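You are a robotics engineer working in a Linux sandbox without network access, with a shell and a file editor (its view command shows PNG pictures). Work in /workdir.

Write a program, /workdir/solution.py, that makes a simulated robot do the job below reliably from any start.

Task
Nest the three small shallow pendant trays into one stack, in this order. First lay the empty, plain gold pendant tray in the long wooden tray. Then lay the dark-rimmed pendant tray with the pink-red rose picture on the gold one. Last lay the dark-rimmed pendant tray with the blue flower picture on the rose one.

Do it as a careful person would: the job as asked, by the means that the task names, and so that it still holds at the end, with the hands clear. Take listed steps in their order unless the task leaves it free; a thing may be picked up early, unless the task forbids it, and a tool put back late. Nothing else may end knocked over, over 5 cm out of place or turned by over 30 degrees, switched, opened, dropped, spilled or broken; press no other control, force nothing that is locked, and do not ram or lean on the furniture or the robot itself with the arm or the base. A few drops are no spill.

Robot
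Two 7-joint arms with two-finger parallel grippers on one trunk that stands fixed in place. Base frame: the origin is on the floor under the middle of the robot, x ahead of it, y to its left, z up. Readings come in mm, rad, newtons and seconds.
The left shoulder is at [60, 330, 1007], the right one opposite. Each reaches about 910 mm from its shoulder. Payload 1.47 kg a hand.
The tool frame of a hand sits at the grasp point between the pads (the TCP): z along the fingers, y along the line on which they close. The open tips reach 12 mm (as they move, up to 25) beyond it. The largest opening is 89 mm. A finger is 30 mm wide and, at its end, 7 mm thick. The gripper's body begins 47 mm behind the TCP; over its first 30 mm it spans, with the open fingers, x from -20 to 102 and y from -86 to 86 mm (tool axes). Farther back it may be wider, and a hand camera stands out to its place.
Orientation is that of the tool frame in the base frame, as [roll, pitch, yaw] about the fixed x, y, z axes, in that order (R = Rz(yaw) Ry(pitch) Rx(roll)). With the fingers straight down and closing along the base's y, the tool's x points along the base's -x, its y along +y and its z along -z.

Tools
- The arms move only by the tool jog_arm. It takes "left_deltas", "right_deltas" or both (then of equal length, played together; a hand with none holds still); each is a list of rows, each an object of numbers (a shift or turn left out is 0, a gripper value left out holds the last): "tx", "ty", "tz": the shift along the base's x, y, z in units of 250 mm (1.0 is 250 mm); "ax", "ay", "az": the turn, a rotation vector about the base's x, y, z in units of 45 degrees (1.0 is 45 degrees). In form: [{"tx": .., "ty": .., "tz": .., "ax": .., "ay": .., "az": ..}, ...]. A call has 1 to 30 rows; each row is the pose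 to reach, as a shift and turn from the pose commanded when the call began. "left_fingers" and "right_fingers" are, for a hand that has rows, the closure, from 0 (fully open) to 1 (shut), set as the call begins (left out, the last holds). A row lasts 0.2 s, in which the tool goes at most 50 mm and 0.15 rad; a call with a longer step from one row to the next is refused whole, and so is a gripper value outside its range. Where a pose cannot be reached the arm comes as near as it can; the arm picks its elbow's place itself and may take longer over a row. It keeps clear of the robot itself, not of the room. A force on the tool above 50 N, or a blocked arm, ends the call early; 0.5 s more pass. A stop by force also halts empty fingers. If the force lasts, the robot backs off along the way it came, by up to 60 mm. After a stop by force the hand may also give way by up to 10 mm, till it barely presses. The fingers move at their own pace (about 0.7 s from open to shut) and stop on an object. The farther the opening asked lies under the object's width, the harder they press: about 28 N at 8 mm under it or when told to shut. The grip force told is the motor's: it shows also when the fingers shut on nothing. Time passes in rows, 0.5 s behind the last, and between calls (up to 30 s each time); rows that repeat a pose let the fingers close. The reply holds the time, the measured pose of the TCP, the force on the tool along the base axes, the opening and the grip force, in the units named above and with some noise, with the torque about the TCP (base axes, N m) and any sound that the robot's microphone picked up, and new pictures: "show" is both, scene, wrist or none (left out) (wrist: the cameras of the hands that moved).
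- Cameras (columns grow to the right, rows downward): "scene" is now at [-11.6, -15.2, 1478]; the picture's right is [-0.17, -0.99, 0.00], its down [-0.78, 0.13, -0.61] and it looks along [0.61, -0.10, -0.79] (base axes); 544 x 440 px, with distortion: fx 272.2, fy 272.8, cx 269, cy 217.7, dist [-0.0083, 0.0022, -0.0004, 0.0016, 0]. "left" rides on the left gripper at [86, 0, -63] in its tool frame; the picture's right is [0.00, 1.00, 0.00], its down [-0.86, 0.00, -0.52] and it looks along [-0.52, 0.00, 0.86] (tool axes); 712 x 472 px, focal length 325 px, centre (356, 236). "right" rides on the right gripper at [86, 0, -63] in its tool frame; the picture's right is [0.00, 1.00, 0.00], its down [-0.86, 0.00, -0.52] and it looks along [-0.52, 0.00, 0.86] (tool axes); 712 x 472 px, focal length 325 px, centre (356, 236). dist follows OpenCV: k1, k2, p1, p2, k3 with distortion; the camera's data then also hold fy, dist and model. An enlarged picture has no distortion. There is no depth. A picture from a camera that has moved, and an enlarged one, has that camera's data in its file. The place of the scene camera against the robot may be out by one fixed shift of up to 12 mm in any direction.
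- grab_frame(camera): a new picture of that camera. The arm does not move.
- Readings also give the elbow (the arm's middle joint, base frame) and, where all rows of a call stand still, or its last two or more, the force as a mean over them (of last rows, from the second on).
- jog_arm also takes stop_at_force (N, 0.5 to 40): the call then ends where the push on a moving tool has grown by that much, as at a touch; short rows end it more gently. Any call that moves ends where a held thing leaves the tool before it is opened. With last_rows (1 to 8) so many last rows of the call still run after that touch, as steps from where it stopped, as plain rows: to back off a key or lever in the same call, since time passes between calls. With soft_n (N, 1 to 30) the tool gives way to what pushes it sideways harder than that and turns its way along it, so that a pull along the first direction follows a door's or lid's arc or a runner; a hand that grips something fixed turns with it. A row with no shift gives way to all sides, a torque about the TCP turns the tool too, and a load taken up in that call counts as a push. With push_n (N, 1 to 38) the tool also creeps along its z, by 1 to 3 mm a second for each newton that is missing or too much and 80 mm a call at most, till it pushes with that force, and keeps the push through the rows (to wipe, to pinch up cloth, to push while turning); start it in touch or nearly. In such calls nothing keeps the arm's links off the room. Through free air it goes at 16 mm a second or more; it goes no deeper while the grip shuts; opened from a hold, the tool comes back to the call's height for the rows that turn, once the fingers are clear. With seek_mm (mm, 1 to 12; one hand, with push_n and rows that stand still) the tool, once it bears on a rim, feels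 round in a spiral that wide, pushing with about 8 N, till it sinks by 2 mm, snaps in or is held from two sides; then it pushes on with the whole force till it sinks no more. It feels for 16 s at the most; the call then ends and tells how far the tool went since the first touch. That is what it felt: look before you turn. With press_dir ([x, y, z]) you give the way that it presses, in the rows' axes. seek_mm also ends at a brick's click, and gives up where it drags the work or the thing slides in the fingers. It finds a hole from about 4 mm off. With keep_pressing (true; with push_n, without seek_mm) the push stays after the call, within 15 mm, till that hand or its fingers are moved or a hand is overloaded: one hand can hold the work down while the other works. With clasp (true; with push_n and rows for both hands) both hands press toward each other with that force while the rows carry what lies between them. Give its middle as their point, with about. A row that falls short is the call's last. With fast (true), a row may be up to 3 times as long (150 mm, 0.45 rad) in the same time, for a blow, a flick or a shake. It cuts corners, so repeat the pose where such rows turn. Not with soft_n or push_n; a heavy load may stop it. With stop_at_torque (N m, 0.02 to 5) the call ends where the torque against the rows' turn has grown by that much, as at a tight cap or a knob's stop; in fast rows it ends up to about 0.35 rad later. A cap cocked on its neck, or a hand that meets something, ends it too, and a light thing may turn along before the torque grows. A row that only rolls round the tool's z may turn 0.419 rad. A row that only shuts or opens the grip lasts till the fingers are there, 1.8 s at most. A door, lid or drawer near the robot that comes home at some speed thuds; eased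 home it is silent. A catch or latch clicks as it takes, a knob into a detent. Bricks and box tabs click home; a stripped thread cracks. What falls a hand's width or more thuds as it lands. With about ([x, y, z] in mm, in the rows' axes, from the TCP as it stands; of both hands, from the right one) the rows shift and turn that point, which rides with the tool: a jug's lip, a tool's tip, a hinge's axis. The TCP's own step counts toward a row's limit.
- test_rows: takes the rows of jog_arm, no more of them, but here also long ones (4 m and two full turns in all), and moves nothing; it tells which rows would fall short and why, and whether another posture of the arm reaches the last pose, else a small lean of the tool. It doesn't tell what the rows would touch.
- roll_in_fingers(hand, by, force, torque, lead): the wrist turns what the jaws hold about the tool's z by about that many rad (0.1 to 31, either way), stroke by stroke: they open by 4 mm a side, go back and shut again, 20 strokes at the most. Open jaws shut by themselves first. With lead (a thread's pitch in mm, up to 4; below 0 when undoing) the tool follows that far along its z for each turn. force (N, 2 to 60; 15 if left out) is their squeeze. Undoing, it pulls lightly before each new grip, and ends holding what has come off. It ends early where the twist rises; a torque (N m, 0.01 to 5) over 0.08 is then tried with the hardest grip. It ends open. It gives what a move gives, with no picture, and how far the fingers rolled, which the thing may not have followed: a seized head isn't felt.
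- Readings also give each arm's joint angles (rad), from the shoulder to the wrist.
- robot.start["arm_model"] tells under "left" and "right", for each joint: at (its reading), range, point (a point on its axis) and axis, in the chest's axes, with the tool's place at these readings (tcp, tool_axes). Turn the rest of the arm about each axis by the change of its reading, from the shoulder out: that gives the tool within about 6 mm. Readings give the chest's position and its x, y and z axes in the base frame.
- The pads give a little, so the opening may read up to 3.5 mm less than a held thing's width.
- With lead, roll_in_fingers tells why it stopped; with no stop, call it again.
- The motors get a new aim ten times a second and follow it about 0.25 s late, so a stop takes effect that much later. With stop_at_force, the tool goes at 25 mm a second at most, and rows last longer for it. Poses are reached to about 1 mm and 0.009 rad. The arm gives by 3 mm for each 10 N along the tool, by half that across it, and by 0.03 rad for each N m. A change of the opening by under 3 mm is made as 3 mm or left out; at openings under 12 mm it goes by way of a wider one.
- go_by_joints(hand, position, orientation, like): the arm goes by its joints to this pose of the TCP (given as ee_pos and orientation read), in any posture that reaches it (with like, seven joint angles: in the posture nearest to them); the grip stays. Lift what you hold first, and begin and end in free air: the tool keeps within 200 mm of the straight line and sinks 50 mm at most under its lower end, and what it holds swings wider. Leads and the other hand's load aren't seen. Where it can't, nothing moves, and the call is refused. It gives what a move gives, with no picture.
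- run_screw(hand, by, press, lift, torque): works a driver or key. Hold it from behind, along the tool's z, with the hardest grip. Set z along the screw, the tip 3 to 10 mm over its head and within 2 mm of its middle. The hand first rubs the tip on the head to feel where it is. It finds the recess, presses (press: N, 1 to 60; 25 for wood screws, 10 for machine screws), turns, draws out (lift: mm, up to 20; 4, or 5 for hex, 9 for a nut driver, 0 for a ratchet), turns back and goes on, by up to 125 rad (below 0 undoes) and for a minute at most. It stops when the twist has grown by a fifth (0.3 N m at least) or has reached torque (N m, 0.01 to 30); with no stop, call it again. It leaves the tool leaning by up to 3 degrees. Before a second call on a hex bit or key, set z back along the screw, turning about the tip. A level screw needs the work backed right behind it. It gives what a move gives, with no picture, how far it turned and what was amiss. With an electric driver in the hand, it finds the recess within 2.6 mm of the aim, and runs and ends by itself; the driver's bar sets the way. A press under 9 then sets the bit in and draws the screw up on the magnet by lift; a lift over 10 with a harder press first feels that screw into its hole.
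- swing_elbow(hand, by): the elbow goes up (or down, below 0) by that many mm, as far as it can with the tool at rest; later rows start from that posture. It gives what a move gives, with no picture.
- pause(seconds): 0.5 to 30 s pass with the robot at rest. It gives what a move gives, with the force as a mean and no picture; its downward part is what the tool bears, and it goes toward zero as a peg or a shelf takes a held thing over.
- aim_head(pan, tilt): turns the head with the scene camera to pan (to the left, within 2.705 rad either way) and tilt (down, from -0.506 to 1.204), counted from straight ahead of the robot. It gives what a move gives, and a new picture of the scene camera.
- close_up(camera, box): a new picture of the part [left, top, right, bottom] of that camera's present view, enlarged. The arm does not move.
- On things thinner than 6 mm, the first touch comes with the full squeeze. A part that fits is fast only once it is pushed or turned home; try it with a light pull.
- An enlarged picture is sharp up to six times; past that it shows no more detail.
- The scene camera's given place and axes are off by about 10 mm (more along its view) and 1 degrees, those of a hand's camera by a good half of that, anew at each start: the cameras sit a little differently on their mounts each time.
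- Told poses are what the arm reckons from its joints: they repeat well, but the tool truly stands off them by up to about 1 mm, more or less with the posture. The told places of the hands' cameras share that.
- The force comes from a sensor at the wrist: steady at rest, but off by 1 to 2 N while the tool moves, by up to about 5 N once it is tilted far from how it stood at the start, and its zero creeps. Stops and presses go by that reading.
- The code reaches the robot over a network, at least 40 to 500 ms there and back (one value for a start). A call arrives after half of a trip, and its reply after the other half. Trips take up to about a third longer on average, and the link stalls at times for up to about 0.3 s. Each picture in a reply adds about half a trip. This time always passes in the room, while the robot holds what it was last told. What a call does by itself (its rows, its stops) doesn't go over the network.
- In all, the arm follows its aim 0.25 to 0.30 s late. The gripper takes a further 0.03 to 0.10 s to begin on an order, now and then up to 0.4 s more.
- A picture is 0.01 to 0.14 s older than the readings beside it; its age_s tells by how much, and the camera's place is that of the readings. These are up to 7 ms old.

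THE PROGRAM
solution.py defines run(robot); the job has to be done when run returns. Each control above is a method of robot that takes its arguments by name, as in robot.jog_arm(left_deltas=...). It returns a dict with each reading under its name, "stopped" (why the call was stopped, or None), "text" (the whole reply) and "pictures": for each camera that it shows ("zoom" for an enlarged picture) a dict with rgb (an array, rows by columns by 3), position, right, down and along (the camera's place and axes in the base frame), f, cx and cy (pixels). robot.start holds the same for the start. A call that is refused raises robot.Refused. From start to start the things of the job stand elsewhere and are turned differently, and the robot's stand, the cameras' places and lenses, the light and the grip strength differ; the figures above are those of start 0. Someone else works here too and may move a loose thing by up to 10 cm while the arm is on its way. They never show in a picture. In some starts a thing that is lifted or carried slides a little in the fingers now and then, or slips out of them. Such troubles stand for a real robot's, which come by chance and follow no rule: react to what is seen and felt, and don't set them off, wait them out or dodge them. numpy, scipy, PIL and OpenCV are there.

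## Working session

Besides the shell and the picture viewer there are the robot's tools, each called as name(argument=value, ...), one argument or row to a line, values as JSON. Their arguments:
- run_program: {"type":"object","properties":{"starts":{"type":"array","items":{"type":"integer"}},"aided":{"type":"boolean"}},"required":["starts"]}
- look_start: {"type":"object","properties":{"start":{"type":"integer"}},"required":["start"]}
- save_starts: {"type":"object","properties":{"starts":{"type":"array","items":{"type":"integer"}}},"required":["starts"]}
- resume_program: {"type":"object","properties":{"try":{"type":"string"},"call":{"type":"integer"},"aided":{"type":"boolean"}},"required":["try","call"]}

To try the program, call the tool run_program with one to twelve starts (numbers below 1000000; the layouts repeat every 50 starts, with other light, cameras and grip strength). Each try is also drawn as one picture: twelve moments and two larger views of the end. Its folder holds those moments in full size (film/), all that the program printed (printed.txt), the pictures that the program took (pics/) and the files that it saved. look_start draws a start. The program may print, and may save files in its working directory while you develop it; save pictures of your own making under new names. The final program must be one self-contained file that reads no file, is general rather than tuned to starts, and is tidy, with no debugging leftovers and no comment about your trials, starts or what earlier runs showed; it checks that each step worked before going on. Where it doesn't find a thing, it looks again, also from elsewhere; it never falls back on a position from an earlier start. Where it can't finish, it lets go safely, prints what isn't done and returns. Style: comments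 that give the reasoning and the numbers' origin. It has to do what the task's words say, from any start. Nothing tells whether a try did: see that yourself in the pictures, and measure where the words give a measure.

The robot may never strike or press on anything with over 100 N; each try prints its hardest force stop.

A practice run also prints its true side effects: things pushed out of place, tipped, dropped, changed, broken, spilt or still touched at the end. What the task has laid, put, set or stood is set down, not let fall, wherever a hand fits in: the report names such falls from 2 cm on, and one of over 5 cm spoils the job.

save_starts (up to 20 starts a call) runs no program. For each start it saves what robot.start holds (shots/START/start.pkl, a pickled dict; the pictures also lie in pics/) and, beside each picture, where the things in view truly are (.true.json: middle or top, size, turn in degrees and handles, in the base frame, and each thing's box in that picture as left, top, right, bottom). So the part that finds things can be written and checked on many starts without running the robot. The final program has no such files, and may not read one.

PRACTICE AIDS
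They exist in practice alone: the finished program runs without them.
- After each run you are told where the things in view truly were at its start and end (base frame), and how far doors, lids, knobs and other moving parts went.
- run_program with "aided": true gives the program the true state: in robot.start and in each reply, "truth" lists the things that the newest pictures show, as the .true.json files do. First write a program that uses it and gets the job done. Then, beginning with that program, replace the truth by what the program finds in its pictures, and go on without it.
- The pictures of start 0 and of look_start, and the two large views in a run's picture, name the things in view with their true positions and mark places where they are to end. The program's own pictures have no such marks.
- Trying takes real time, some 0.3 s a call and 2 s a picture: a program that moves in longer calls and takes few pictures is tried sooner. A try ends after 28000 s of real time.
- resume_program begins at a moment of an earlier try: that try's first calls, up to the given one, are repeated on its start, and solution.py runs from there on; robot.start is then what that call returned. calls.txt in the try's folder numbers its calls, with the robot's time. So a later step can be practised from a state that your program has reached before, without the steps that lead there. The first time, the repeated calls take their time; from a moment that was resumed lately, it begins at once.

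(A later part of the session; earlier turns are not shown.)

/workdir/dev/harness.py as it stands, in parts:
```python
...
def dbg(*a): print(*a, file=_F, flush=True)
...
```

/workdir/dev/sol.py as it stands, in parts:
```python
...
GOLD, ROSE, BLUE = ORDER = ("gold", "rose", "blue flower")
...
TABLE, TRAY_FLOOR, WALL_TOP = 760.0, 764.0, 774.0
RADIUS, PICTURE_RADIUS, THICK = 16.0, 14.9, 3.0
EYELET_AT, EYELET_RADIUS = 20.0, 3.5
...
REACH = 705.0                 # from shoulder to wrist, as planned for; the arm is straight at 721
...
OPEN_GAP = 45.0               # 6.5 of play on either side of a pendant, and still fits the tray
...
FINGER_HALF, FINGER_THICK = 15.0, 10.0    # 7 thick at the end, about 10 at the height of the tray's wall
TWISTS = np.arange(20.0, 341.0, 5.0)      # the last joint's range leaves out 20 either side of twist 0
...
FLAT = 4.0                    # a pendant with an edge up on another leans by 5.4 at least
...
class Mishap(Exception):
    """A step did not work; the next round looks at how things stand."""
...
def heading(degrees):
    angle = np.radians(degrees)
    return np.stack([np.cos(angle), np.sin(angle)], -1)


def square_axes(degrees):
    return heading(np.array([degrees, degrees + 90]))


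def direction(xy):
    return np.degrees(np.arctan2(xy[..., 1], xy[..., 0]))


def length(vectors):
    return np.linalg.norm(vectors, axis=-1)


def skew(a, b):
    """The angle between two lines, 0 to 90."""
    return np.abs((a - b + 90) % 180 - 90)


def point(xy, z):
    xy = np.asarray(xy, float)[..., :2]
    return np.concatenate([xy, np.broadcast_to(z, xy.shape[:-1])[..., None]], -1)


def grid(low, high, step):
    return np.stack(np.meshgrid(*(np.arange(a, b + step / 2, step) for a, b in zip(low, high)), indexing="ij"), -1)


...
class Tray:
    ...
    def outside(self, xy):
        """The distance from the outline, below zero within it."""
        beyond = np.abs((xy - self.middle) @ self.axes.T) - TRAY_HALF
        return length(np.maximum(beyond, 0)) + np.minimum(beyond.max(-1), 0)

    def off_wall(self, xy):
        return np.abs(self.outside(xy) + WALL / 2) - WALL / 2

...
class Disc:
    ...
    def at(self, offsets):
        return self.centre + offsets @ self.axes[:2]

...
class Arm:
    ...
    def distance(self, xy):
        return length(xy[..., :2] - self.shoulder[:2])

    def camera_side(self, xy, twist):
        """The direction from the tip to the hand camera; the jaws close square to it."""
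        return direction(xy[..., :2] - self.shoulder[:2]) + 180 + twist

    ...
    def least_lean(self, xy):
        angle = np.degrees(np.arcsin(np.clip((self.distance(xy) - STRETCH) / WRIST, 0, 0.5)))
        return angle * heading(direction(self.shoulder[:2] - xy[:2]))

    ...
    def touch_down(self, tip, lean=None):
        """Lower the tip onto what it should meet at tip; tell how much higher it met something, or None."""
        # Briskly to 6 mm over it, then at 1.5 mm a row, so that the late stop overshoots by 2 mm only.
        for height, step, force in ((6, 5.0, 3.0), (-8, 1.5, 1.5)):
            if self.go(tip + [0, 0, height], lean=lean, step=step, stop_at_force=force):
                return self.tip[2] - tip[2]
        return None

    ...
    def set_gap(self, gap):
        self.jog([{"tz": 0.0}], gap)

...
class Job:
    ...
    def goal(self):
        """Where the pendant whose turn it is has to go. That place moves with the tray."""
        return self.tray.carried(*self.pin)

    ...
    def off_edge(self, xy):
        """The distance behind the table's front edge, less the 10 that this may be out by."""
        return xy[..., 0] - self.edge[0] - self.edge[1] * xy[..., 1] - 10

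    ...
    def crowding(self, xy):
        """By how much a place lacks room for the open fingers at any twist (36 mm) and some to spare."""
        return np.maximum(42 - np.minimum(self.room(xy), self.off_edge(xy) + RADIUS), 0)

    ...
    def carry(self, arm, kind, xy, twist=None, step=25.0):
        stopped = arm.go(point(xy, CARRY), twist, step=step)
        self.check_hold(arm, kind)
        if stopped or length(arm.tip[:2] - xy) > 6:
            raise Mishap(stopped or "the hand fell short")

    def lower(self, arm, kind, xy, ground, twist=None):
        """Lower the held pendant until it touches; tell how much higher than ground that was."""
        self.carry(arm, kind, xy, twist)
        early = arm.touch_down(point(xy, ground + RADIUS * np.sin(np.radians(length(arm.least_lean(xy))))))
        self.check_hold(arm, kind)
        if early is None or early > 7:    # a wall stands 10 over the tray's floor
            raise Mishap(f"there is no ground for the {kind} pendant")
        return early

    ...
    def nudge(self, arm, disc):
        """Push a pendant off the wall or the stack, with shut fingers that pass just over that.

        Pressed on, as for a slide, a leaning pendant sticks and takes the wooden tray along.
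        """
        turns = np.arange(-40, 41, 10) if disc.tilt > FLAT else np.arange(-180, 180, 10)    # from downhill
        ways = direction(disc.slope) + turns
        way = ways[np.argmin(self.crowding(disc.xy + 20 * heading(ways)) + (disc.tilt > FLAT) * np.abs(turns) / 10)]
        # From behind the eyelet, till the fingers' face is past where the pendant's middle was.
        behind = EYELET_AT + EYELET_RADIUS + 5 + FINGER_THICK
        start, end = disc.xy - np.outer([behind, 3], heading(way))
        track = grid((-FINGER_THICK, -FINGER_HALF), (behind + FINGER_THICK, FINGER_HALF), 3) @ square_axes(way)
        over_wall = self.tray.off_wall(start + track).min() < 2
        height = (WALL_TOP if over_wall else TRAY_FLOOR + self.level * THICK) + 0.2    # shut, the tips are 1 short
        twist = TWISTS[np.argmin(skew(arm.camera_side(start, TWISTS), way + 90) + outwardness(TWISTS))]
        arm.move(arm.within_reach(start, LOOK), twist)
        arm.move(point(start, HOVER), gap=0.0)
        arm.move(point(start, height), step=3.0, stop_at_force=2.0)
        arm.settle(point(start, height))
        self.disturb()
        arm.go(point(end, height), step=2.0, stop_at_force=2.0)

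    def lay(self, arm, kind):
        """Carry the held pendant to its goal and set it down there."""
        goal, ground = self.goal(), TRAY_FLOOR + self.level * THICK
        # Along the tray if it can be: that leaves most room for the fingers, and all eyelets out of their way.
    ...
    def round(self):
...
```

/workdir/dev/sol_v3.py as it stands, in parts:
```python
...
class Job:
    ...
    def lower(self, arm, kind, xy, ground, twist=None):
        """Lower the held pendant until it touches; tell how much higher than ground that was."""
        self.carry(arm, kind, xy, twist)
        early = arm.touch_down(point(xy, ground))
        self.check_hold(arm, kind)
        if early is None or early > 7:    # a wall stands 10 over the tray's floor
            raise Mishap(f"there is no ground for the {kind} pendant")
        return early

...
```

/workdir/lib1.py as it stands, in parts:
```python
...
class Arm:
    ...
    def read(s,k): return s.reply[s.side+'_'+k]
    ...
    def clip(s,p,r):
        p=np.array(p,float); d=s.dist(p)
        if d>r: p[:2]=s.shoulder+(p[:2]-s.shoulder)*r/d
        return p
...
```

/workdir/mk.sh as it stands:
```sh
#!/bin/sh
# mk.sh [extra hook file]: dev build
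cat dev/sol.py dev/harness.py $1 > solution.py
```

```bash
cd /workdir; python b2.py 023_start64 023_start63
```

```text
===== 023_start64
 surve
 calib calib#41 r e 660,-71 t0 z763 e229 T739,61,-87 pick_0 td0.0 low635,-60 !gold is not in fingers
 calib#73 l e 635,-59 t0 z763 e234 T739,61,-87 pick_0 td0.2 lay low743,16 td1.0
#91 l e 744,16 t0 z767 e273 T739,61,-87 laid=True
#99 l r 645,176 t0 z763 e95 T739,61,-87 pick_0 td6.2 !fingers did not come down be
#111 l r 645,176 t0 z763 e95 T739,61,-87 turn td-0.9
#126 l r 647,176 t0 z763 e173 T739,61,-87 pick_0 td0.4 lay low743,16 td-1.1
#148 l r 746,16 t0 z770 e271 T739,61,-87 laid=True
#159 r b 604,-198 t0 z763 e109 T739,61,-87 pick_0 td0.0 low605,-100 td-0.2
#180 l b 606,-101 t0 z763 e118 T739,61,-87 pick_0 td0.1 lay !blue flower is not in finger
#196 l b 633,-78 t0 z763 e95 T739,61,-87 pick_0 td-0.1 lay low744,16 td-2.2 low625,-70 !blue flower is not in finger
#223 l b 755,16 t0 z773 e266 T739,61,-87 nudge
#234 l b 764,19 t20 z780 e264 T739,61,-87 nudge !"stopped in row 12 left hand
#243 l b 767,19 t17 z778 e264 T739,61,-87 nudge
#255 l b 776,30 t11 z775 e247 T739,61,-87 nudge
#266 l b 776,40 t10 z775 e237 T739,61,-87 nudge
#281 l b 776,43 t9 z774 e236 T740,61,-87 nudge
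#295 l b 775,47 t9 z774 e235 T740,61,-87 nudge
#307 l b 776,48 t9 z774 e234 T740,61,-87 nudge
#319 l b 775,48 t9 z774 e234 T740,61,-87 nudge
#332 l b 776,49 t9 z774 e233 T740,61,-87 nudge
#344 l b 775,52 t9 z774 e231 T740,61,-87 nudge
#354 l b 775,55 t8 z773 e228 T740,61,-87 nudge
#365 l b 775,58 t7 z773 e223 T740,61,-87 nudge
#375 l b 775,58 t7 z773 e221 T740,61,-87 nudge
#385 l b 775,58 t7 z773 e219 T740,61,-87 nudge
#397 l b 776,59 t7 z773 e218 T740,61,-87 nudge
#409 l b 775,59 t7 z773 e216 T740,61,-87 nudge
#423 l b 775,59 t7 z773 e216 T740,61,-87 nudge
#434 l b 775,59 t7 z773 e214 T740,61,-87 nudge
#448 l b 775,59 t7 z773 e214 T740,61,-87 nudge
#458 l b 775,60 t7 z773 e213 T740,61,-87
===== 023_start63
 surve
 calib#22 r e 625,-237 t1 z763 e99 T671,-98,-12 pick_0 td-0.1 !gold is not in fingers
#40 r e 632,-320 t0 z763 e98 T671,-98,-12 pick_0 td-0.1 lay low761,-106 td0.3
#59 r e 763,-106 t2 z767 e170 T671,-98,-12 laid=True
 calib#82 l r 819,145 t0 z763 e321 T671,-98,-12 slide >727,173 td-0.7
#97 l r 729,172 t0 z763 e321 T671,-98,-12 pick_0 td-0.3 low620,80 !rose is not in fingers
#115 l r 694,143 t0 z763 e314 T671,-98,-12 pick_0 td-0.3 low620,80 td-0.3
#138 r r 620,82 t0 z763 e306 T671,-98,-12 pick_0 td-0.1 lay !rose is not in fingers
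#154 r r 686,-33 t32 z786 e218 T671,-98,-12 nudge
#167 r r 689,-27 t0 z763 e209 T671,-98,-12 pick_0 td0.2 lay low754,-105 td-1.1
#189 r r 762,-107 t0 z770 e313 T671,-99,-12 laid=True
#198 r b 644,-453 t0 z763 e254 T671,-99,-12 pick_0 td0.0 lay !blue flower is not in finger
#213 r b 706,-131 t0 z767 e4 T671,-99,-12 turn td-1.2
#227 r b 706,-129 t0 z767 e65 T671,-99,-12 pick_0 td0.1 lay low757,-107 td-0.7
#249 r b 759,-107 t1 z773 e159 T668,-98,-12 oh2.1 laid=True
```

```bash
cd /workdir && ls -l --time-style=full-iso runs/021_start14/printed.txt runs/021_start7/printed.txt runs/022_start*/printed.txt runs/023_start*/printed.txt | awk '{print $7,$9}' | cut -c1-8,19- ; python - <<'E'
s=open('dev/sol.py').read()
old=s[s.index("        turns = np.arange(-40, 41, 10) if disc.tilt > FLAT"):s.index("        twist = TWISTS[np.argmin(skew(arm.camera_side(start, TWISTS), way + 90)")]
new='''        # From behind the eyelet, till the fingers' face is past where the pendant's middle was.
        behind = EYELET_AT + EYELET_RADIUS + 5 + FINGER_THICK
        track = grid((-behind - FINGER_THICK, -FINGER_HALF), (FINGER_THICK - 3, FINGER_HALF), 3)
        choices = []
        for turn in range(-180, 180, 10):    # from downhill
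            for aside in (0, -8, 8):
                way = direction(disc.slope) + turn
                line = disc.xy + aside * heading(way + 90)
                over_wall = self.tray.off_wall(line + track @ square_axes(way)).min() < 2
                height = (WALL_TOP if over_wall else TRAY_FLOOR + self.level * THICK) + 0.2
                bite = disc.at(-RADIUS * heading(way))[2] - height - 1    # shut, the fingertips are 1 short
                cost = (self.crowding(disc.xy + 20 * heading(way)) + 15 * max(1.5 - bite, 0) + abs(aside) / 2
                        + (disc.tilt > FLAT) * (turn / 25) ** 2)
                choices.append((cost, way, line, height))
        _, way, line, height = min(choices, key=lambda choice: choice[0])
        start, end = line - np.outer([behind, 3], heading(way))
'''
s=s.replace(old,new)
s=s.replace("early = arm.touch_down(point(xy, ground + RADIUS * np.sin(np.radians(length(arm.least_lean(xy))))))","early = arm.touch_down(point(xy, ground))")
open('dev/sol.py','w').write(s)
E
cat > dev/hook_drop.py <<'E'

# ---- dev hook: drop each pendant a few times near the wall / the stack
ROUNDS = 120
_lay = Job.lay
_drops = {}
_rng = None
def _lay_drop(self, arm, kind):
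    global _rng
    if _rng is None: _rng = np.random.default_rng(int(abs(self.tray.middle[0] * 1000 + self.edge[0] * 7777)) % 100000)
    if _drops.get(kind, 0) >= NDROP[kind]: return _lay(self, arm, kind)
    _drops[kind] = _drops.get(kind, 0) + 1
    at_stack = self.level and _rng.random() < STACK_SHARE
    for _ in range(2000):
        if at_stack:
            xy = self.goal() + heading(_rng.uniform(0, 360)) * _rng.uniform(3, 32)
        else:
            xy = self.goal() + _rng.uniform(-150, 150, 2)
            if not -2.5 - DROP_BAND < self.tray.outside(xy) < 8: continue
        if arm.distance(xy) < REACH - 5 and self.off_edge(xy) > 10: break
    self.carry(arm, kind, xy, float(np.clip(arm.twist + _rng.uniform(-60, 60), 20, 340)))
    dbg('DROP', kind, xy.round(1), 'outside %.1f' % self.tray.outside(xy), 'to goal %.1f' % length(xy - self.goal()))
    arm.set_gap(OPEN_GAP); self.holding = None
    raise Mishap('dropped on purpose')
Job.lay = _lay_drop
NDROP, DROP_BAND, STACK_SHARE = {GOLD: 1, ROSE: 2, BLUE: 2}, 18, 0.6
E
./mk.sh dev/hook_drop.py
```

```text
18:22:31 runs/021_start14/printed.txt
18:21:24 runs/021_start7/printed.txt
18:42:05 runs/022_start50/printed.txt
18:42:52 runs/022_start52/printed.txt
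18:44:20 runs/022_start53/printed.txt
18:44:55 runs/022_start54/printed.txt
18:47:57 runs/022_start58/printed.txt
18:40:41 runs/022_start59/printed.txt
18:42:28 runs/022_start60/printed.txt
18:42:10 runs/022_start61/printed.txt
18:44:32 runs/022_start62/printed.txt
18:44:21 runs/022_start67/printed.txt
18:42:04 runs/022_start68/printed.txt
18:43:25 runs/022_start69/printed.txt
18:59:20 runs/023_start63/printed.txt
19:04:58 runs/023_start64/printed.txt
18:57:39 runs/023_start65/printed.txt
18:55:18 runs/023_start66/printed.txt
```

run_program(
  starts=[62,108,3,7,14,110,111,117],
  aided=true,
)

```text
start 62: the program ran to its end; ended at 617 s after 371 calls; force stops 0; side effects: none; picture: runs/024_start62/film.png
truly, at the start (base frame, mm): empty pendant tray middle [528.0, -93.0, 761.0], turned -124.0 degrees; work tray top [638.0, 153.0, 764.0], turned -86.0 degrees; rose pendant middle [558.0, 414.0, 761.0], turned 47.0 degrees; bluebell pendant middle [522.0, -433.0, 761.0], turned -143.0 degrees; wooden work tray middle [638.0, 153.0, 767.0], turned -86.0 degrees; flat glue brush middle [808.0, -335.0, 764.0], turned 73.0 degrees; navy backing disc middle [812.0, -141.0, 761.0], turned -90.0 degrees; ochre-inked charm middle [811.0, -3.0, 764.0], turned -52.0 degrees
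truly, at the end (base frame, mm): empty pendant tray middle [643.0, 145.0, 765.0], turned 3.0 degrees; work tray top [649.0, 143.0, 764.0], turned -86.0 degrees; rose pendant middle [644.0, 146.0, 768.0], turned 6.0 degrees; bluebell pendant middle [644.0, 145.0, 771.0], turned 1.0 degrees; kraft price tag middle [752.0, 660.0, 760.0], turned -90.0 degrees; kraft price tag middle [755.0, 745.0, 760.0], turned -90.0 degrees; heat tool switch middle [830.0, -605.0, 814.0], slid to 0.0 (shut 0.0, open 10.0)
truly, parts that move: heat tool switch slides from 0 (shut) to 10 (open) mm: 0 at the start, 0 to 0 on the way, 0 at the end; punch lever turns from -18 (shut) to 8 (open) degrees: -18 at the start, -18 to -18 on the way, -18 at the end; punch drawer slides from 0 (shut) to 135 (open) mm: 0 at the start, 0 to 0 on the way, 0 at the end; punch ram slides from -18 (shut) to 8 (open) mm: -17.6 at the start, -17.6 to -17.6 on the way, -17.6 at the end
Looking again: dropped on purpose
Looking again: the gold pendant is not in the fingers
Looking again: dropped on purpose
Looking again: dropped on purpose
Looking again: the blue flower pendant is not in the fingers
Looking again: dropped on purpose
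Looking again: stopped in row 11 (left hand): the force on the tool changed by as much as was asked; the commanded pose now lies on the row's line, as far along as the tool got
Looking again: dropped on purpose
The three pendant trays are nested in the wooden tray.

start 108: the program ran to its end; ended at 389 s after 284 calls; force stops 0; side effects: none; picture: runs/024_start108/film.png
truly, at the start (base frame, mm): empty pendant tray middle [652.0, -338.0, 761.0], turned -49.0 degrees; work tray top [600.0, -29.0, 764.0], turned -4.0 degrees; rose pendant middle [560.0, 308.0, 761.0], turned 109.0 degrees; bluebell pendant middle [569.0, -232.0, 761.0], turned 104.0 degrees; wooden work tray middle [600.0, -29.0, 767.0], turned -4.0 degrees; ochre-inked charm middle [811.0, 47.0, 764.0], turned -52.0 degrees; punch drawer middle [832.0, 385.0, 770.0], slid to 0.0 (shut 0.0, open 135.0); punch lever middle [873.0, 385.0, 870.0], turned to -18.0 degrees (shut -18.0, open 8.0)
truly, at the end (base frame, mm): empty pendant tray middle [603.0, -28.0, 765.0], turned 83.0 degrees; work tray top [614.0, -33.0, 764.0], turned -4.0 degrees; rose pendant middle [611.0, -27.0, 768.0], turned -52.0 degrees; bluebell pendant middle [604.0, -28.0, 771.0], turned 87.0 degrees; kraft price tag middle [752.0, 710.0, 760.0], turned -90.0 degrees; kraft price tag middle [755.0, 795.0, 760.0], turned -90.0 degrees; heat tool switch middle [830.0, -555.0, 814.0], slid to 0.0 (shut 0.0, open 10.0); plywood round middle [810.0, 590.0, 761.0], turned -50.0 degrees
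truly, parts that move: punch drawer slides from 0 (shut) to 135 (open) mm: 0 at the start, 0 to 0 on the way, 0 at the end; punch lever turns from -18 (shut) to 8 (open) degrees: -18 at the start, -18 to -18 on the way, -18 at the end; heat tool switch slides from 0 (shut) to 10 (open) mm: 0 at the start, 0 to 0 on the way, 0 at the end; punch ram slides from -18 (shut) to 8 (open) mm: -17.6 at the start, -17.6 to -17.6 on the way, -17.6 at the end
Looking again: dropped on purpose
Looking again: dropped on purpose
Looking again: dropped on purpose
Looking again: dropped on purpose
Looking again: dropped on purpose
The three pendant trays are nested in the wooden tray.

start 3: the program ran to its end; ended at 590 s after 372 calls; force stops 0; side effects: none; picture: runs/024_start3/film.png
truly, at the start (base frame, mm): empty pendant tray middle [740.0, -309.0, 761.0], turned -172.0 degrees; work tray top [680.0, -72.0, 764.0], turned -84.0 degrees; rose pendant middle [716.0, 113.0, 761.0], turned 93.0 degrees; bluebell pendant middle [538.0, -422.0, 761.0], turned -72.0 degrees; wooden work tray middle [680.0, -72.0, 767.0], turned -84.0 degrees
truly, at the end (base frame, mm): empty pendant tray middle [695.0, -92.0, 765.0], turned -169.0 degrees; work tray top [689.0, -86.0, 764.0], turned -84.0 degrees; rose pendant middle [692.0, -85.0, 768.0], turned 28.0 degrees; bluebell pendant middle [692.0, -84.0, 771.0], turned 10.0 degrees; kraft price tag middle [802.0, 710.0, 760.0], turned -90.0 degrees
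truly, parts that move: heat tool switch slides from 0 (shut) to 10 (open) mm: 0 at the start, 0 to 0 on the way, 0 at the end; punch lever turns from -18 (shut) to 8 (open) degrees: -18 at the start, -18 to -18 on the way, -18 at the end; punch drawer slides from 0 (shut) to 135 (open) mm: 0 at the start, 0 to 0 on the way, 0 at the end; punch ram slides from -18 (shut) to 8 (open) mm: -17.6 at the start, -17.6 to -17.6 on the way, -17.6 at the end
Looking again: dropped on purpose
Looking again: the gold pendant is not where it was seen
Looking again: dropped on purpose
Looking again: dropped on purpose
Looking again: dropped on purpose
Looking again: dropped on purpose
The three pendant trays are nested in the wooden tray.

start 7: the program ran to its end; ended at 588 s after 422 calls; force stops 0; side effects: none; picture: runs/024_start7/film.png
truly, at the start (base frame, mm): empty pendant tray middle [630.0, -391.0, 761.0], turned -142.0 degrees; work tray top [633.0, 131.0, 764.0], turned -62.0 degrees; rose pendant middle [685.0, 405.0, 761.0], turned -25.0 degrees; bluebell pendant middle [677.0, -313.0, 761.0], turned 3.0 degrees; wooden work tray middle [633.0, 131.0, 767.0], turned -62.0 degrees
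truly, at the end (base frame, mm): empty pendant tray middle [632.0, 134.0, 765.0], turned 5.0 degrees; work tray top [634.0, 120.0, 764.0], turned -62.0 degrees; rose pendant middle [631.0, 134.0, 768.0], turned 27.0 degrees; bluebell pendant middle [632.0, 134.0, 771.0], turned 11.0 degrees; kraft price tag middle [802.0, 710.0, 760.0], turned -90.0 degrees
truly, parts that move: heat tool switch slides from 0 (shut) to 10 (open) mm: 0 at the start, 0 to 0 on the way, 0 at the end; punch lever turns from -18 (shut) to 8 (open) degrees: -18 at the start, -18 to -18 on the way, -18 at the end; punch drawer slides from 0 (shut) to 135 (open) mm: 0 at the start, 0 to 0 on the way, 0 at the end; punch ram slides from -18 (shut) to 8 (open) mm: -17.6 at the start, -17.6 to -17.6 on the way, -17.6 at the end
Looking again: dropped on purpose
Looking again: the fingers did not come down beside the pendant
Looking again: dropped on purpose
Looking again: dropped on purpose
Looking again: dropped on purpose
Looking again: dropped on purpose
The three pendant trays are nested in the wooden tray.

start 14: the program ran to its end; ended at 1342 s after 950 calls; force stops 0; side effects: work tray was pushed out of place; picture: runs/024_start14/film.png
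truly, at the start (base frame, mm): empty pendant tray middle [606.0, -24.0, 761.0], turned 140.0 degrees; work tray top [739.0, 61.0, 764.0], turned -87.0 degrees; rose pendant middle [644.0, 180.0, 761.0], turned 5.0 degrees; bluebell pendant middle [603.0, -195.0, 761.0], turned 19.0 degrees; wooden work tray middle [739.0, 61.0, 767.0], turned -87.0 degrees; ochre-inked charm middle [911.0, 96.0, 764.0], turned -52.0 degrees; punch lever middle [973.0, 435.0, 870.0], turned to -18.0 degrees (shut -18.0, open 8.0)
truly, at the end (base frame, mm): empty pendant tray middle [552.0, 323.0, 765.0], turned -167.0 degrees; work tray top [582.0, 248.0, 764.0], turned -66.0 degrees; rose pendant middle [519.0, 333.0, 767.0], turned 47.0 degrees; bluebell pendant middle [504.0, 341.0, 768.0], turned 80.0 degrees
truly, parts that move: punch lever turns from -18 (shut) to 8 (open) degrees: -18 at the start, -18 to -18 on the way, -18 at the end; punch drawer slides from 0 (shut) to 135 (open) mm: 0 at the start, 0 to 0 on the way, 0 at the end; punch ram slides from -18 (shut) to 8 (open) mm: -17.6 at the start, -17.6 to -17.6 on the way, -17.6 at the end
Looking again: the gold pendant is not in the fingers
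Looking again: the rose pendant is not in the fingers
Looking again: the rose pendant is not in the fingers
Looking again: the rose pendant is not in the fingers
Looking again: the rose pendant is not in the fingers
Looking again: the rose pendant is not in the fingers
Looking again: the blue flower pendant is not in the fingers
Looking again: dropped on purpose
Looking again: stopped in row 11 (left hand): the force on the tool changed by as much as was asked; the commanded pose now lies on the row's line, as far along as the tool got
Not finished, as the blue flower pendant cannot be got from where it lies. Still to be laid: blue flower.

start 110: the program ran to its end; ended at 502 s after 331 calls; force stops 0; side effects: none; picture: runs/024_start110/film.png
truly, at the start (base frame, mm): empty pendant tray middle [506.0, -107.0, 761.0], turned -71.0 degrees; work tray top [627.0, 158.0, 764.0], turned -73.0 degrees; rose pendant middle [611.0, 390.0, 761.0], turned -102.0 degrees; bluebell pendant middle [702.0, -241.0, 761.0], turned 109.0 degrees; wooden work tray middle [627.0, 158.0, 767.0], turned -73.0 degrees; punch lever middle [873.0, 435.0, 870.0], turned to -18.0 degrees (shut -18.0, open 8.0)
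truly, at the end (base frame, mm): empty pendant tray middle [639.0, 111.0, 765.0], turned -10.0 degrees; work tray top [634.0, 158.0, 764.0], turned -76.0 degrees; rose pendant middle [639.0, 104.0, 768.0], turned -173.0 degrees; bluebell pendant middle [638.0, 104.0, 771.0], turned 176.0 degrees; kraft price tag middle [752.0, 760.0, 760.0], turned -90.0 degrees; kraft price tag middle [755.0, 845.0, 760.0], turned -90.0 degrees; plywood round middle [810.0, 640.0, 761.0], turned -50.0 degrees; purple patterned card middle [795.0, 545.0, 760.0], turned -87.0 degrees
truly, parts that move: punch lever turns from -18 (shut) to 8 (open) degrees: -18 at the start, -18 to -18 on the way, -18 at the end; punch drawer slides from 0 (shut) to 135 (open) mm: 0 at the start, 0 to 0 on the way, 0 at the end; punch ram slides from -18 (shut) to 8 (open) mm: -17.6 at the start, -17.6 to -17.6 on the way, -17.6 at the end
Looking again: dropped on purpose
Looking again: the gold pendant is not where it was seen
Looking again: dropped on purpose
Looking again: dropped on purpose
Looking again: dropped on purpose
Looking again: dropped on purpose
The three pendant trays are nested in the wooden tray.

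start 111: the program ran to its end; ended at 381 s after 298 calls; force stops 0; side effects: none; picture: runs/024_start111/film.png
truly, at the start (base frame, mm): empty pendant tray middle [517.0, 11.0, 761.0], turned -115.0 degrees; work tray top [594.0, 178.0, 764.0], turned -169.0 degrees; rose pendant middle [688.0, 323.0, 761.0], turned -142.0 degrees; bluebell pendant middle [561.0, -208.0, 761.0], turned 108.0 degrees; wooden work tray middle [594.0, 178.0, 767.0], turned -169.0 degrees; navy backing disc middle [812.0, -91.0, 761.0], turned -90.0 degrees; flat glue brush middle [808.0, -285.0, 764.0], turned 73.0 degrees; ochre-inked charm middle [811.0, 47.0, 764.0], turned -52.0 degrees; ink-stained scrap paper middle [853.0, -35.0, 760.0], its own corners [[780.0, 48.0, 760.0], [779.0, -118.0, 763.0], [925.0, -119.0, 760.0], [926.0, 47.0, 763.0]], 100% lying open; lid middle [925.0, -255.0, 830.0], turned -90.0 degrees; felt-faced presser middle [880.0, -335.0, 792.0], turned -90.0 degrees; decoupage glue jar middle [925.0, -255.0, 796.0], turned -90.0 degrees; punch lever middle [873.0, 385.0, 870.0], turned to -18.0 degrees (shut -18.0, open 8.0); punch drawer middle [832.0, 385.0, 770.0], slid to 0.0 (shut 0.0, open 135.0); purple patterned card middle [795.0, 495.0, 760.0], turned -87.0 degrees; punch ram middle [880.0, 385.0, 834.0], slid to -17.6 (shut -18.0, open 8.0)
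truly, at the end (base frame, mm): empty pendant tray middle [551.0, 162.0, 765.0], turned -106.0 degrees; work tray top [595.0, 174.0, 764.0], turned -169.0 degrees; rose pendant middle [551.0, 161.0, 768.0], turned -115.0 degrees; bluebell pendant middle [546.0, 159.0, 771.0], turned 146.0 degrees; kraft price tag middle [752.0, 710.0, 760.0], turned -90.0 degrees; kraft price tag middle [755.0, 795.0, 760.0], turned -90.0 degrees; heat tool switch middle [830.0, -555.0, 814.0], slid to 0.0 (shut 0.0, open 10.0); plywood round middle [810.0, 590.0, 761.0], turned -50.0 degrees
truly, parts that move: punch lever turns from -18 (shut) to 8 (open) degrees: -18 at the start, -18 to -18 on the way, -18 at the end; punch drawer slides from 0 (shut) to 135 (open) mm: 0 at the start, 0 to 0 on the way, 0 at the end; punch ram slides from -18 (shut) to 8 (open) mm: -17.6 at the start, -17.6 to -17.6 on the way, -17.6 at the end; heat tool switch slides from 0 (shut) to 10 (open) mm: 0 at the start, 0 to 0 on the way, 0 at the end
Looking again: dropped on purpose
Looking again: dropped on purpose
Looking again: dropped on purpose
Looking again: dropped on purpose
Looking again: dropped on purpose
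The three pendant trays are nested in the wooden tray.

start 117: the program ran to its end; ended at 639 s after 376 calls; force stops 0; side effects: none; picture: runs/024_start117/film.png
truly, at the start (base frame, mm): empty pendant tray middle [656.0, -163.0, 761.0], turned 148.0 degrees; work tray top [633.0, 43.0, 764.0], turned -74.0 degrees; rose pendant middle [492.0, 425.0, 761.0], turned 55.0 degrees; bluebell pendant middle [619.0, -344.0, 761.0], turned -124.0 degrees; wooden work tray middle [633.0, 43.0, 767.0], turned -74.0 degrees; navy backing disc middle [812.0, -91.0, 761.0], turned -90.0 degrees; flat glue brush middle [808.0, -285.0, 764.0], turned 73.0 degrees; ochre-inked charm middle [811.0, 47.0, 764.0], turned -52.0 degrees; ink-stained scrap paper middle [853.0, -35.0, 760.0], its own corners [[780.0, 48.0, 760.0], [779.0, -118.0, 763.0], [925.0, -119.0, 760.0], [926.0, 47.0, 763.0]], 100% lying open
truly, at the end (base frame, mm): empty pendant tray middle [622.0, 38.0, 765.0], turned -160.0 degrees; work tray top [626.0, 36.0, 764.0], turned -72.0 degrees; rose pendant middle [620.0, 45.0, 768.0], turned 16.0 degrees; bluebell pendant middle [641.0, 70.0, 767.0], turned -75.0 degrees; kraft price tag middle [752.0, 710.0, 760.0], turned -90.0 degrees; kraft price tag middle [755.0, 795.0, 760.0], turned -90.0 degrees; heat tool switch middle [830.0, -555.0, 814.0], slid to 0.0 (shut 0.0, open 10.0); plywood round middle [810.0, 590.0, 761.0], turned -50.0 degrees
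truly, parts that move: heat tool switch slides from 0 (shut) to 10 (open) mm: 0 at the start, 0 to 0 on the way, 0 at the end; punch drawer slides from 0 (shut) to 135 (open) mm: 0 at the start, 0 to 0 on the way, 0 at the end; punch lever turns from -18 (shut) to 8 (open) degrees: -18 at the start, -18 to -18 on the way, -18 at the end; punch ram slides from -18 (shut) to 8 (open) mm: -17.6 at the start, -17.6 to -17.6 on the way, -17.6 at the end
Looking again: dropped on purpose
Looking again: the gold pendant is not in the fingers
Looking again: the gold pendant is not in the fingers
Looking again: the rose pendant is not in the fingers
Looking again: dropped on purpose
Looking again: the blue flower pendant is not in the fingers
Looking again: dropped on purpose
Not finished, as the blue flower pendant cannot be got from where it lies. Still to be laid: blue flower.
```

```bash
cd /workdir; python b2.py 024_start117 024_start14
```

```text
===== 024_start117
 surve
 calib#24 r e 659,-160 t0 z763 e238 T633,43,-74 pick_0 td0.2 DROP
 calib#57 l e 557,67 t11 z780 e273 T633,43,-74 pick_0 !gold is not in fingers
#71 l e 548,64 t33 z781 e274 T625,41,-72 pick_0 low515,60 td-0.3
#89 l e 529,66 t0 z763 e273 T625,41,-72 turn td5.2
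#103 l e 530,64 t0 z763 e207 T625,41,-72 pick_0 td0.1 lay low622,43 !gold is not in fingers
#118 l e 594,48 t0 z767 e267 T625,41,-72 turn td4.9
#132 l e 595,47 t1 z767 e205 T625,41,-72 pick_0 td0.0 lay low621,42 td-0.2
#150 l e 622,40 t0 z767 e290 T626,36,-72 laid=True
#158 l r 496,422 t0 z763 e145 T626,36,-72 pick_0 td0.0
#174 l r 522,318 t0 z763 e121 T626,36,-72 pick_0 td0.0 DROP
#190 l r 611,47 t0 z770 e55 T626,36,-72 pick_1 lay low621,41 td-0.1
#211 l r 622,41 t0 z770 e106 T626,36,-72 laid=True
#222 r b 617,-343 t0 z763 e326 T626,36,-72 pick_0 td0.3
#241 r b 617,-135 t0 z763 e1 T626,36,-72 pick_0 td0.3 DROP
#264 l b 636,61 t13 z776 e15 T626,36,-72 nudge
#278 l b 638,67 t5 z771 e15 T626,36,-72 nudge
#292 l b 638,67 t5 z771 e15 T626,36,-72 nudge
#303 l b 638,67 t5 z771 e15 T626,36,-72 nudge
#318 l b 638,67 t5 z771 e15 T626,36,-72 nudge
#328 l b 638,67 t5 z771 e15 T626,36,-72 nudge
#339 l b 638,67 t5 z771 e15 T626,36,-72 nudge
#349 l b 638,67 t5 z771 e15 T626,36,-72 nudge
#359 l b 638,67 t5 z771 e15 T626,36,-72 nudge
#369 l b 638,67 t5 z771 e15 T626,36,-72
===== 024_start14
 surve
 calib#22 l e 610,-20 t0 z763 e230 T739,61,-87 pick_0 td0.8
#40 l e 665,119 t1 z763 e258 T739,61,-87 slide >641,115 td-2.9
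#54 l e 640,116 t0 z763 e258 T739,61,-87 pick_0 td0.4 lay low726,151 td0.3
#72 l e 728,152 t0 z767 e264 T739,61,-87 laid=True
#80 l r 646,176 t0 z763 e95 T739,61,-87 pick_0 td0.5
#95 l r 700,102 t22 z781 e113 T739,61,-87 nudge
#106 l r 706,101 t0 z767 e110 T739,61,-87 slide >722,93 td0.1
#120 l r 723,94 t0 z767 e110 T739,61,-87 pick_0 td0.6
#135 l r 710,73 t18 z778 e97 T743,63,-89 pick_0 low645,75 td-0.2
#154 l r 639,72 t0 z763 e97 T743,63,-89 pick_0 td0.6 lay !rose is not in fingers
#170 l r 703,86 t25 z781 e93 T743,63,-89 pick_0 low645,85 td-0.2
#188 l r 633,83 t0 z763 e95 T743,63,-89 pick_0 td0.6 lay low733,154 !rose is not in fingers
#208 l r 744,139 t9 z774 e100 T743,63,-89 nudge
#219 l r 748,121 t0 z767 e84 T743,63,-89 slide >724,89 td-0.3
#234 l r 724,89 t0 z767 e83 T743,63,-89 turn td-0.5
#248 l r 724,90 t0 z767 e0 T743,63,-89 pick_0 td0.3 lay !rose is not in fingers
#263 l r 733,94 t0 z767 e93 T743,64,-89 pick_0 td0.4 lay low734,153 td0.3
#285 l r 735,153 t0 z770 e93 T743,64,-89 laid=True
 calib#312 r b 604,-197 t0 z763 e109 T743,64,-89 pick_0 td0.3 low605,-100 !blue flower is not in finger
#332 l b 607,-98 t0 z763 e127 T743,64,-89 pick_0 td0.4 DROP
#349 l b 719,170 t15 z777 e160 T743,64,-89 nudge
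#367 l b 704,181 t12 z775 e156 T738,68,-87 nudge
#385 l b 691,195 t8 z772 e146 T730,83,-86 nudge
#395 l b 692,194 t8 z772 e146 T729,83,-86 nudge
#405 l b 691,194 t8 z772 e145 T728,84,-85 nudge !"stopped in row 11 left hand
#414 l b 690,194 t8 z772 e145 T728,84,-85 nudge
#430 l b 688,196 t7 z772 e148 T728,84,-85 nudge
#440 l b 688,196 t7 z772 e147 T728,84,-85 nudge
#453 l b 679,202 t8 z772 e148 T721,91,-84 nudge
#463 l b 666,217 t9 z773 e149 T711,106,-82 nudge
#480 l b 665,217 t10 z774 e149 T710,108,-82 nudge
#491 l b 649,229 t10 z774 e151 T699,120,-80 nudge
#507 l b 648,236 t10 z774 e150 T696,128,-80 nudge
#517 l b 631,246 t7 z773 e157 T684,140,-78 nudge
#527 l b 630,248 t8 z773 e157 T682,141,-78 nudge
#537 l b 613,259 t10 z774 e155 T670,154,-76 nudge
#547 l b 614,258 t7 z772 e156 T670,155,-76 nudge
#562 l b 613,258 t10 z774 e155 T669,155,-76 nudge
#572 l b 596,266 t9 z773 e158 T657,164,-74 nudge
#585 l b 591,269 t9 z773 e159 T651,169,-73 nudge
#596 l b 587,271 t9 z773 e160 T649,170,-73 nudge
#607 l b 588,270 t9 z773 e161 T649,170,-73 nudge
#617 l b 584,272 t8 z772 e160 T647,171,-72 nudge
#628 l b 585,271 t8 z773 e159 T647,172,-72 nudge
#638 l b 581,273 t8 z772 e160 T644,174,-72 nudge
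#648 l b 579,275 t8 z772 e160 T643,175,-72 nudge
#658 l b 579,276 t8 z772 e161 T642,177,-72 nudge
#668 l b 567,289 t8 z773 e165 T632,189,-71 nudge
#678 l b 568,287 t9 z773 e165 T632,190,-71 nudge
#688 l b 569,287 t8 z772 e165 T632,190,-71 nudge
#699 l b 566,289 t7 z772 e161 T632,190,-71 nudge
#710 l b 568,287 t7 z772 e161 T631,190,-71 nudge
#723 l b 566,288 t8 z772 e161 T631,191,-71 nudge
#734 l b 556,299 t8 z772 e165 T623,201,-70 nudge
#744 l b 556,300 t8 z772 e165 T622,201,-70 nudge
#754 l b 555,301 t8 z772 e166 T621,203,-70 nudge
#765 l b 552,304 t8 z772 e166 T619,206,-70 nudge
#779 l b 538,316 t8 z772 e166 T607,220,-69 nudge
#790 l b 527,326 t7 z772 e168 T597,230,-68 nudge
#800 l b 526,326 t8 z772 e168 T597,231,-68 nudge
#810 l b 525,328 t8 z772 e168 T595,233,-67 nudge
#820 l b 522,329 t8 z772 e169 T594,235,-67 nudge
#830 l b 513,339 t9 z773 e169 T585,244,-67 nudge
#840 l b 512,339 t9 z773 e169 T585,245,-67 nudge
#858 l b 511,340 t9 z773 e170 T584,246,-66 nudge
#868 l b 511,340 t9 z773 e169 T584,246,-66 nudge
#878 l b 511,340 t9 z773 e170 T583,246,-66 nudge
#888 l b 510,340 t9 z773 e170 T583,247,-66 nudge
#900 l b 510,340 t9 z773 e169 T583,247,-66 nudge
#910 l b 510,340 t9 z773 e170 T583,247,-66 nudge
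#923 l b 510,340 t9 z773 e170 T583,247,-66 nudge
#933 l b 510,341 t9 z773 e170 T583,247,-66 nudge
#943 l b 509,341 t9 z773 e170 T582,248,-66
```

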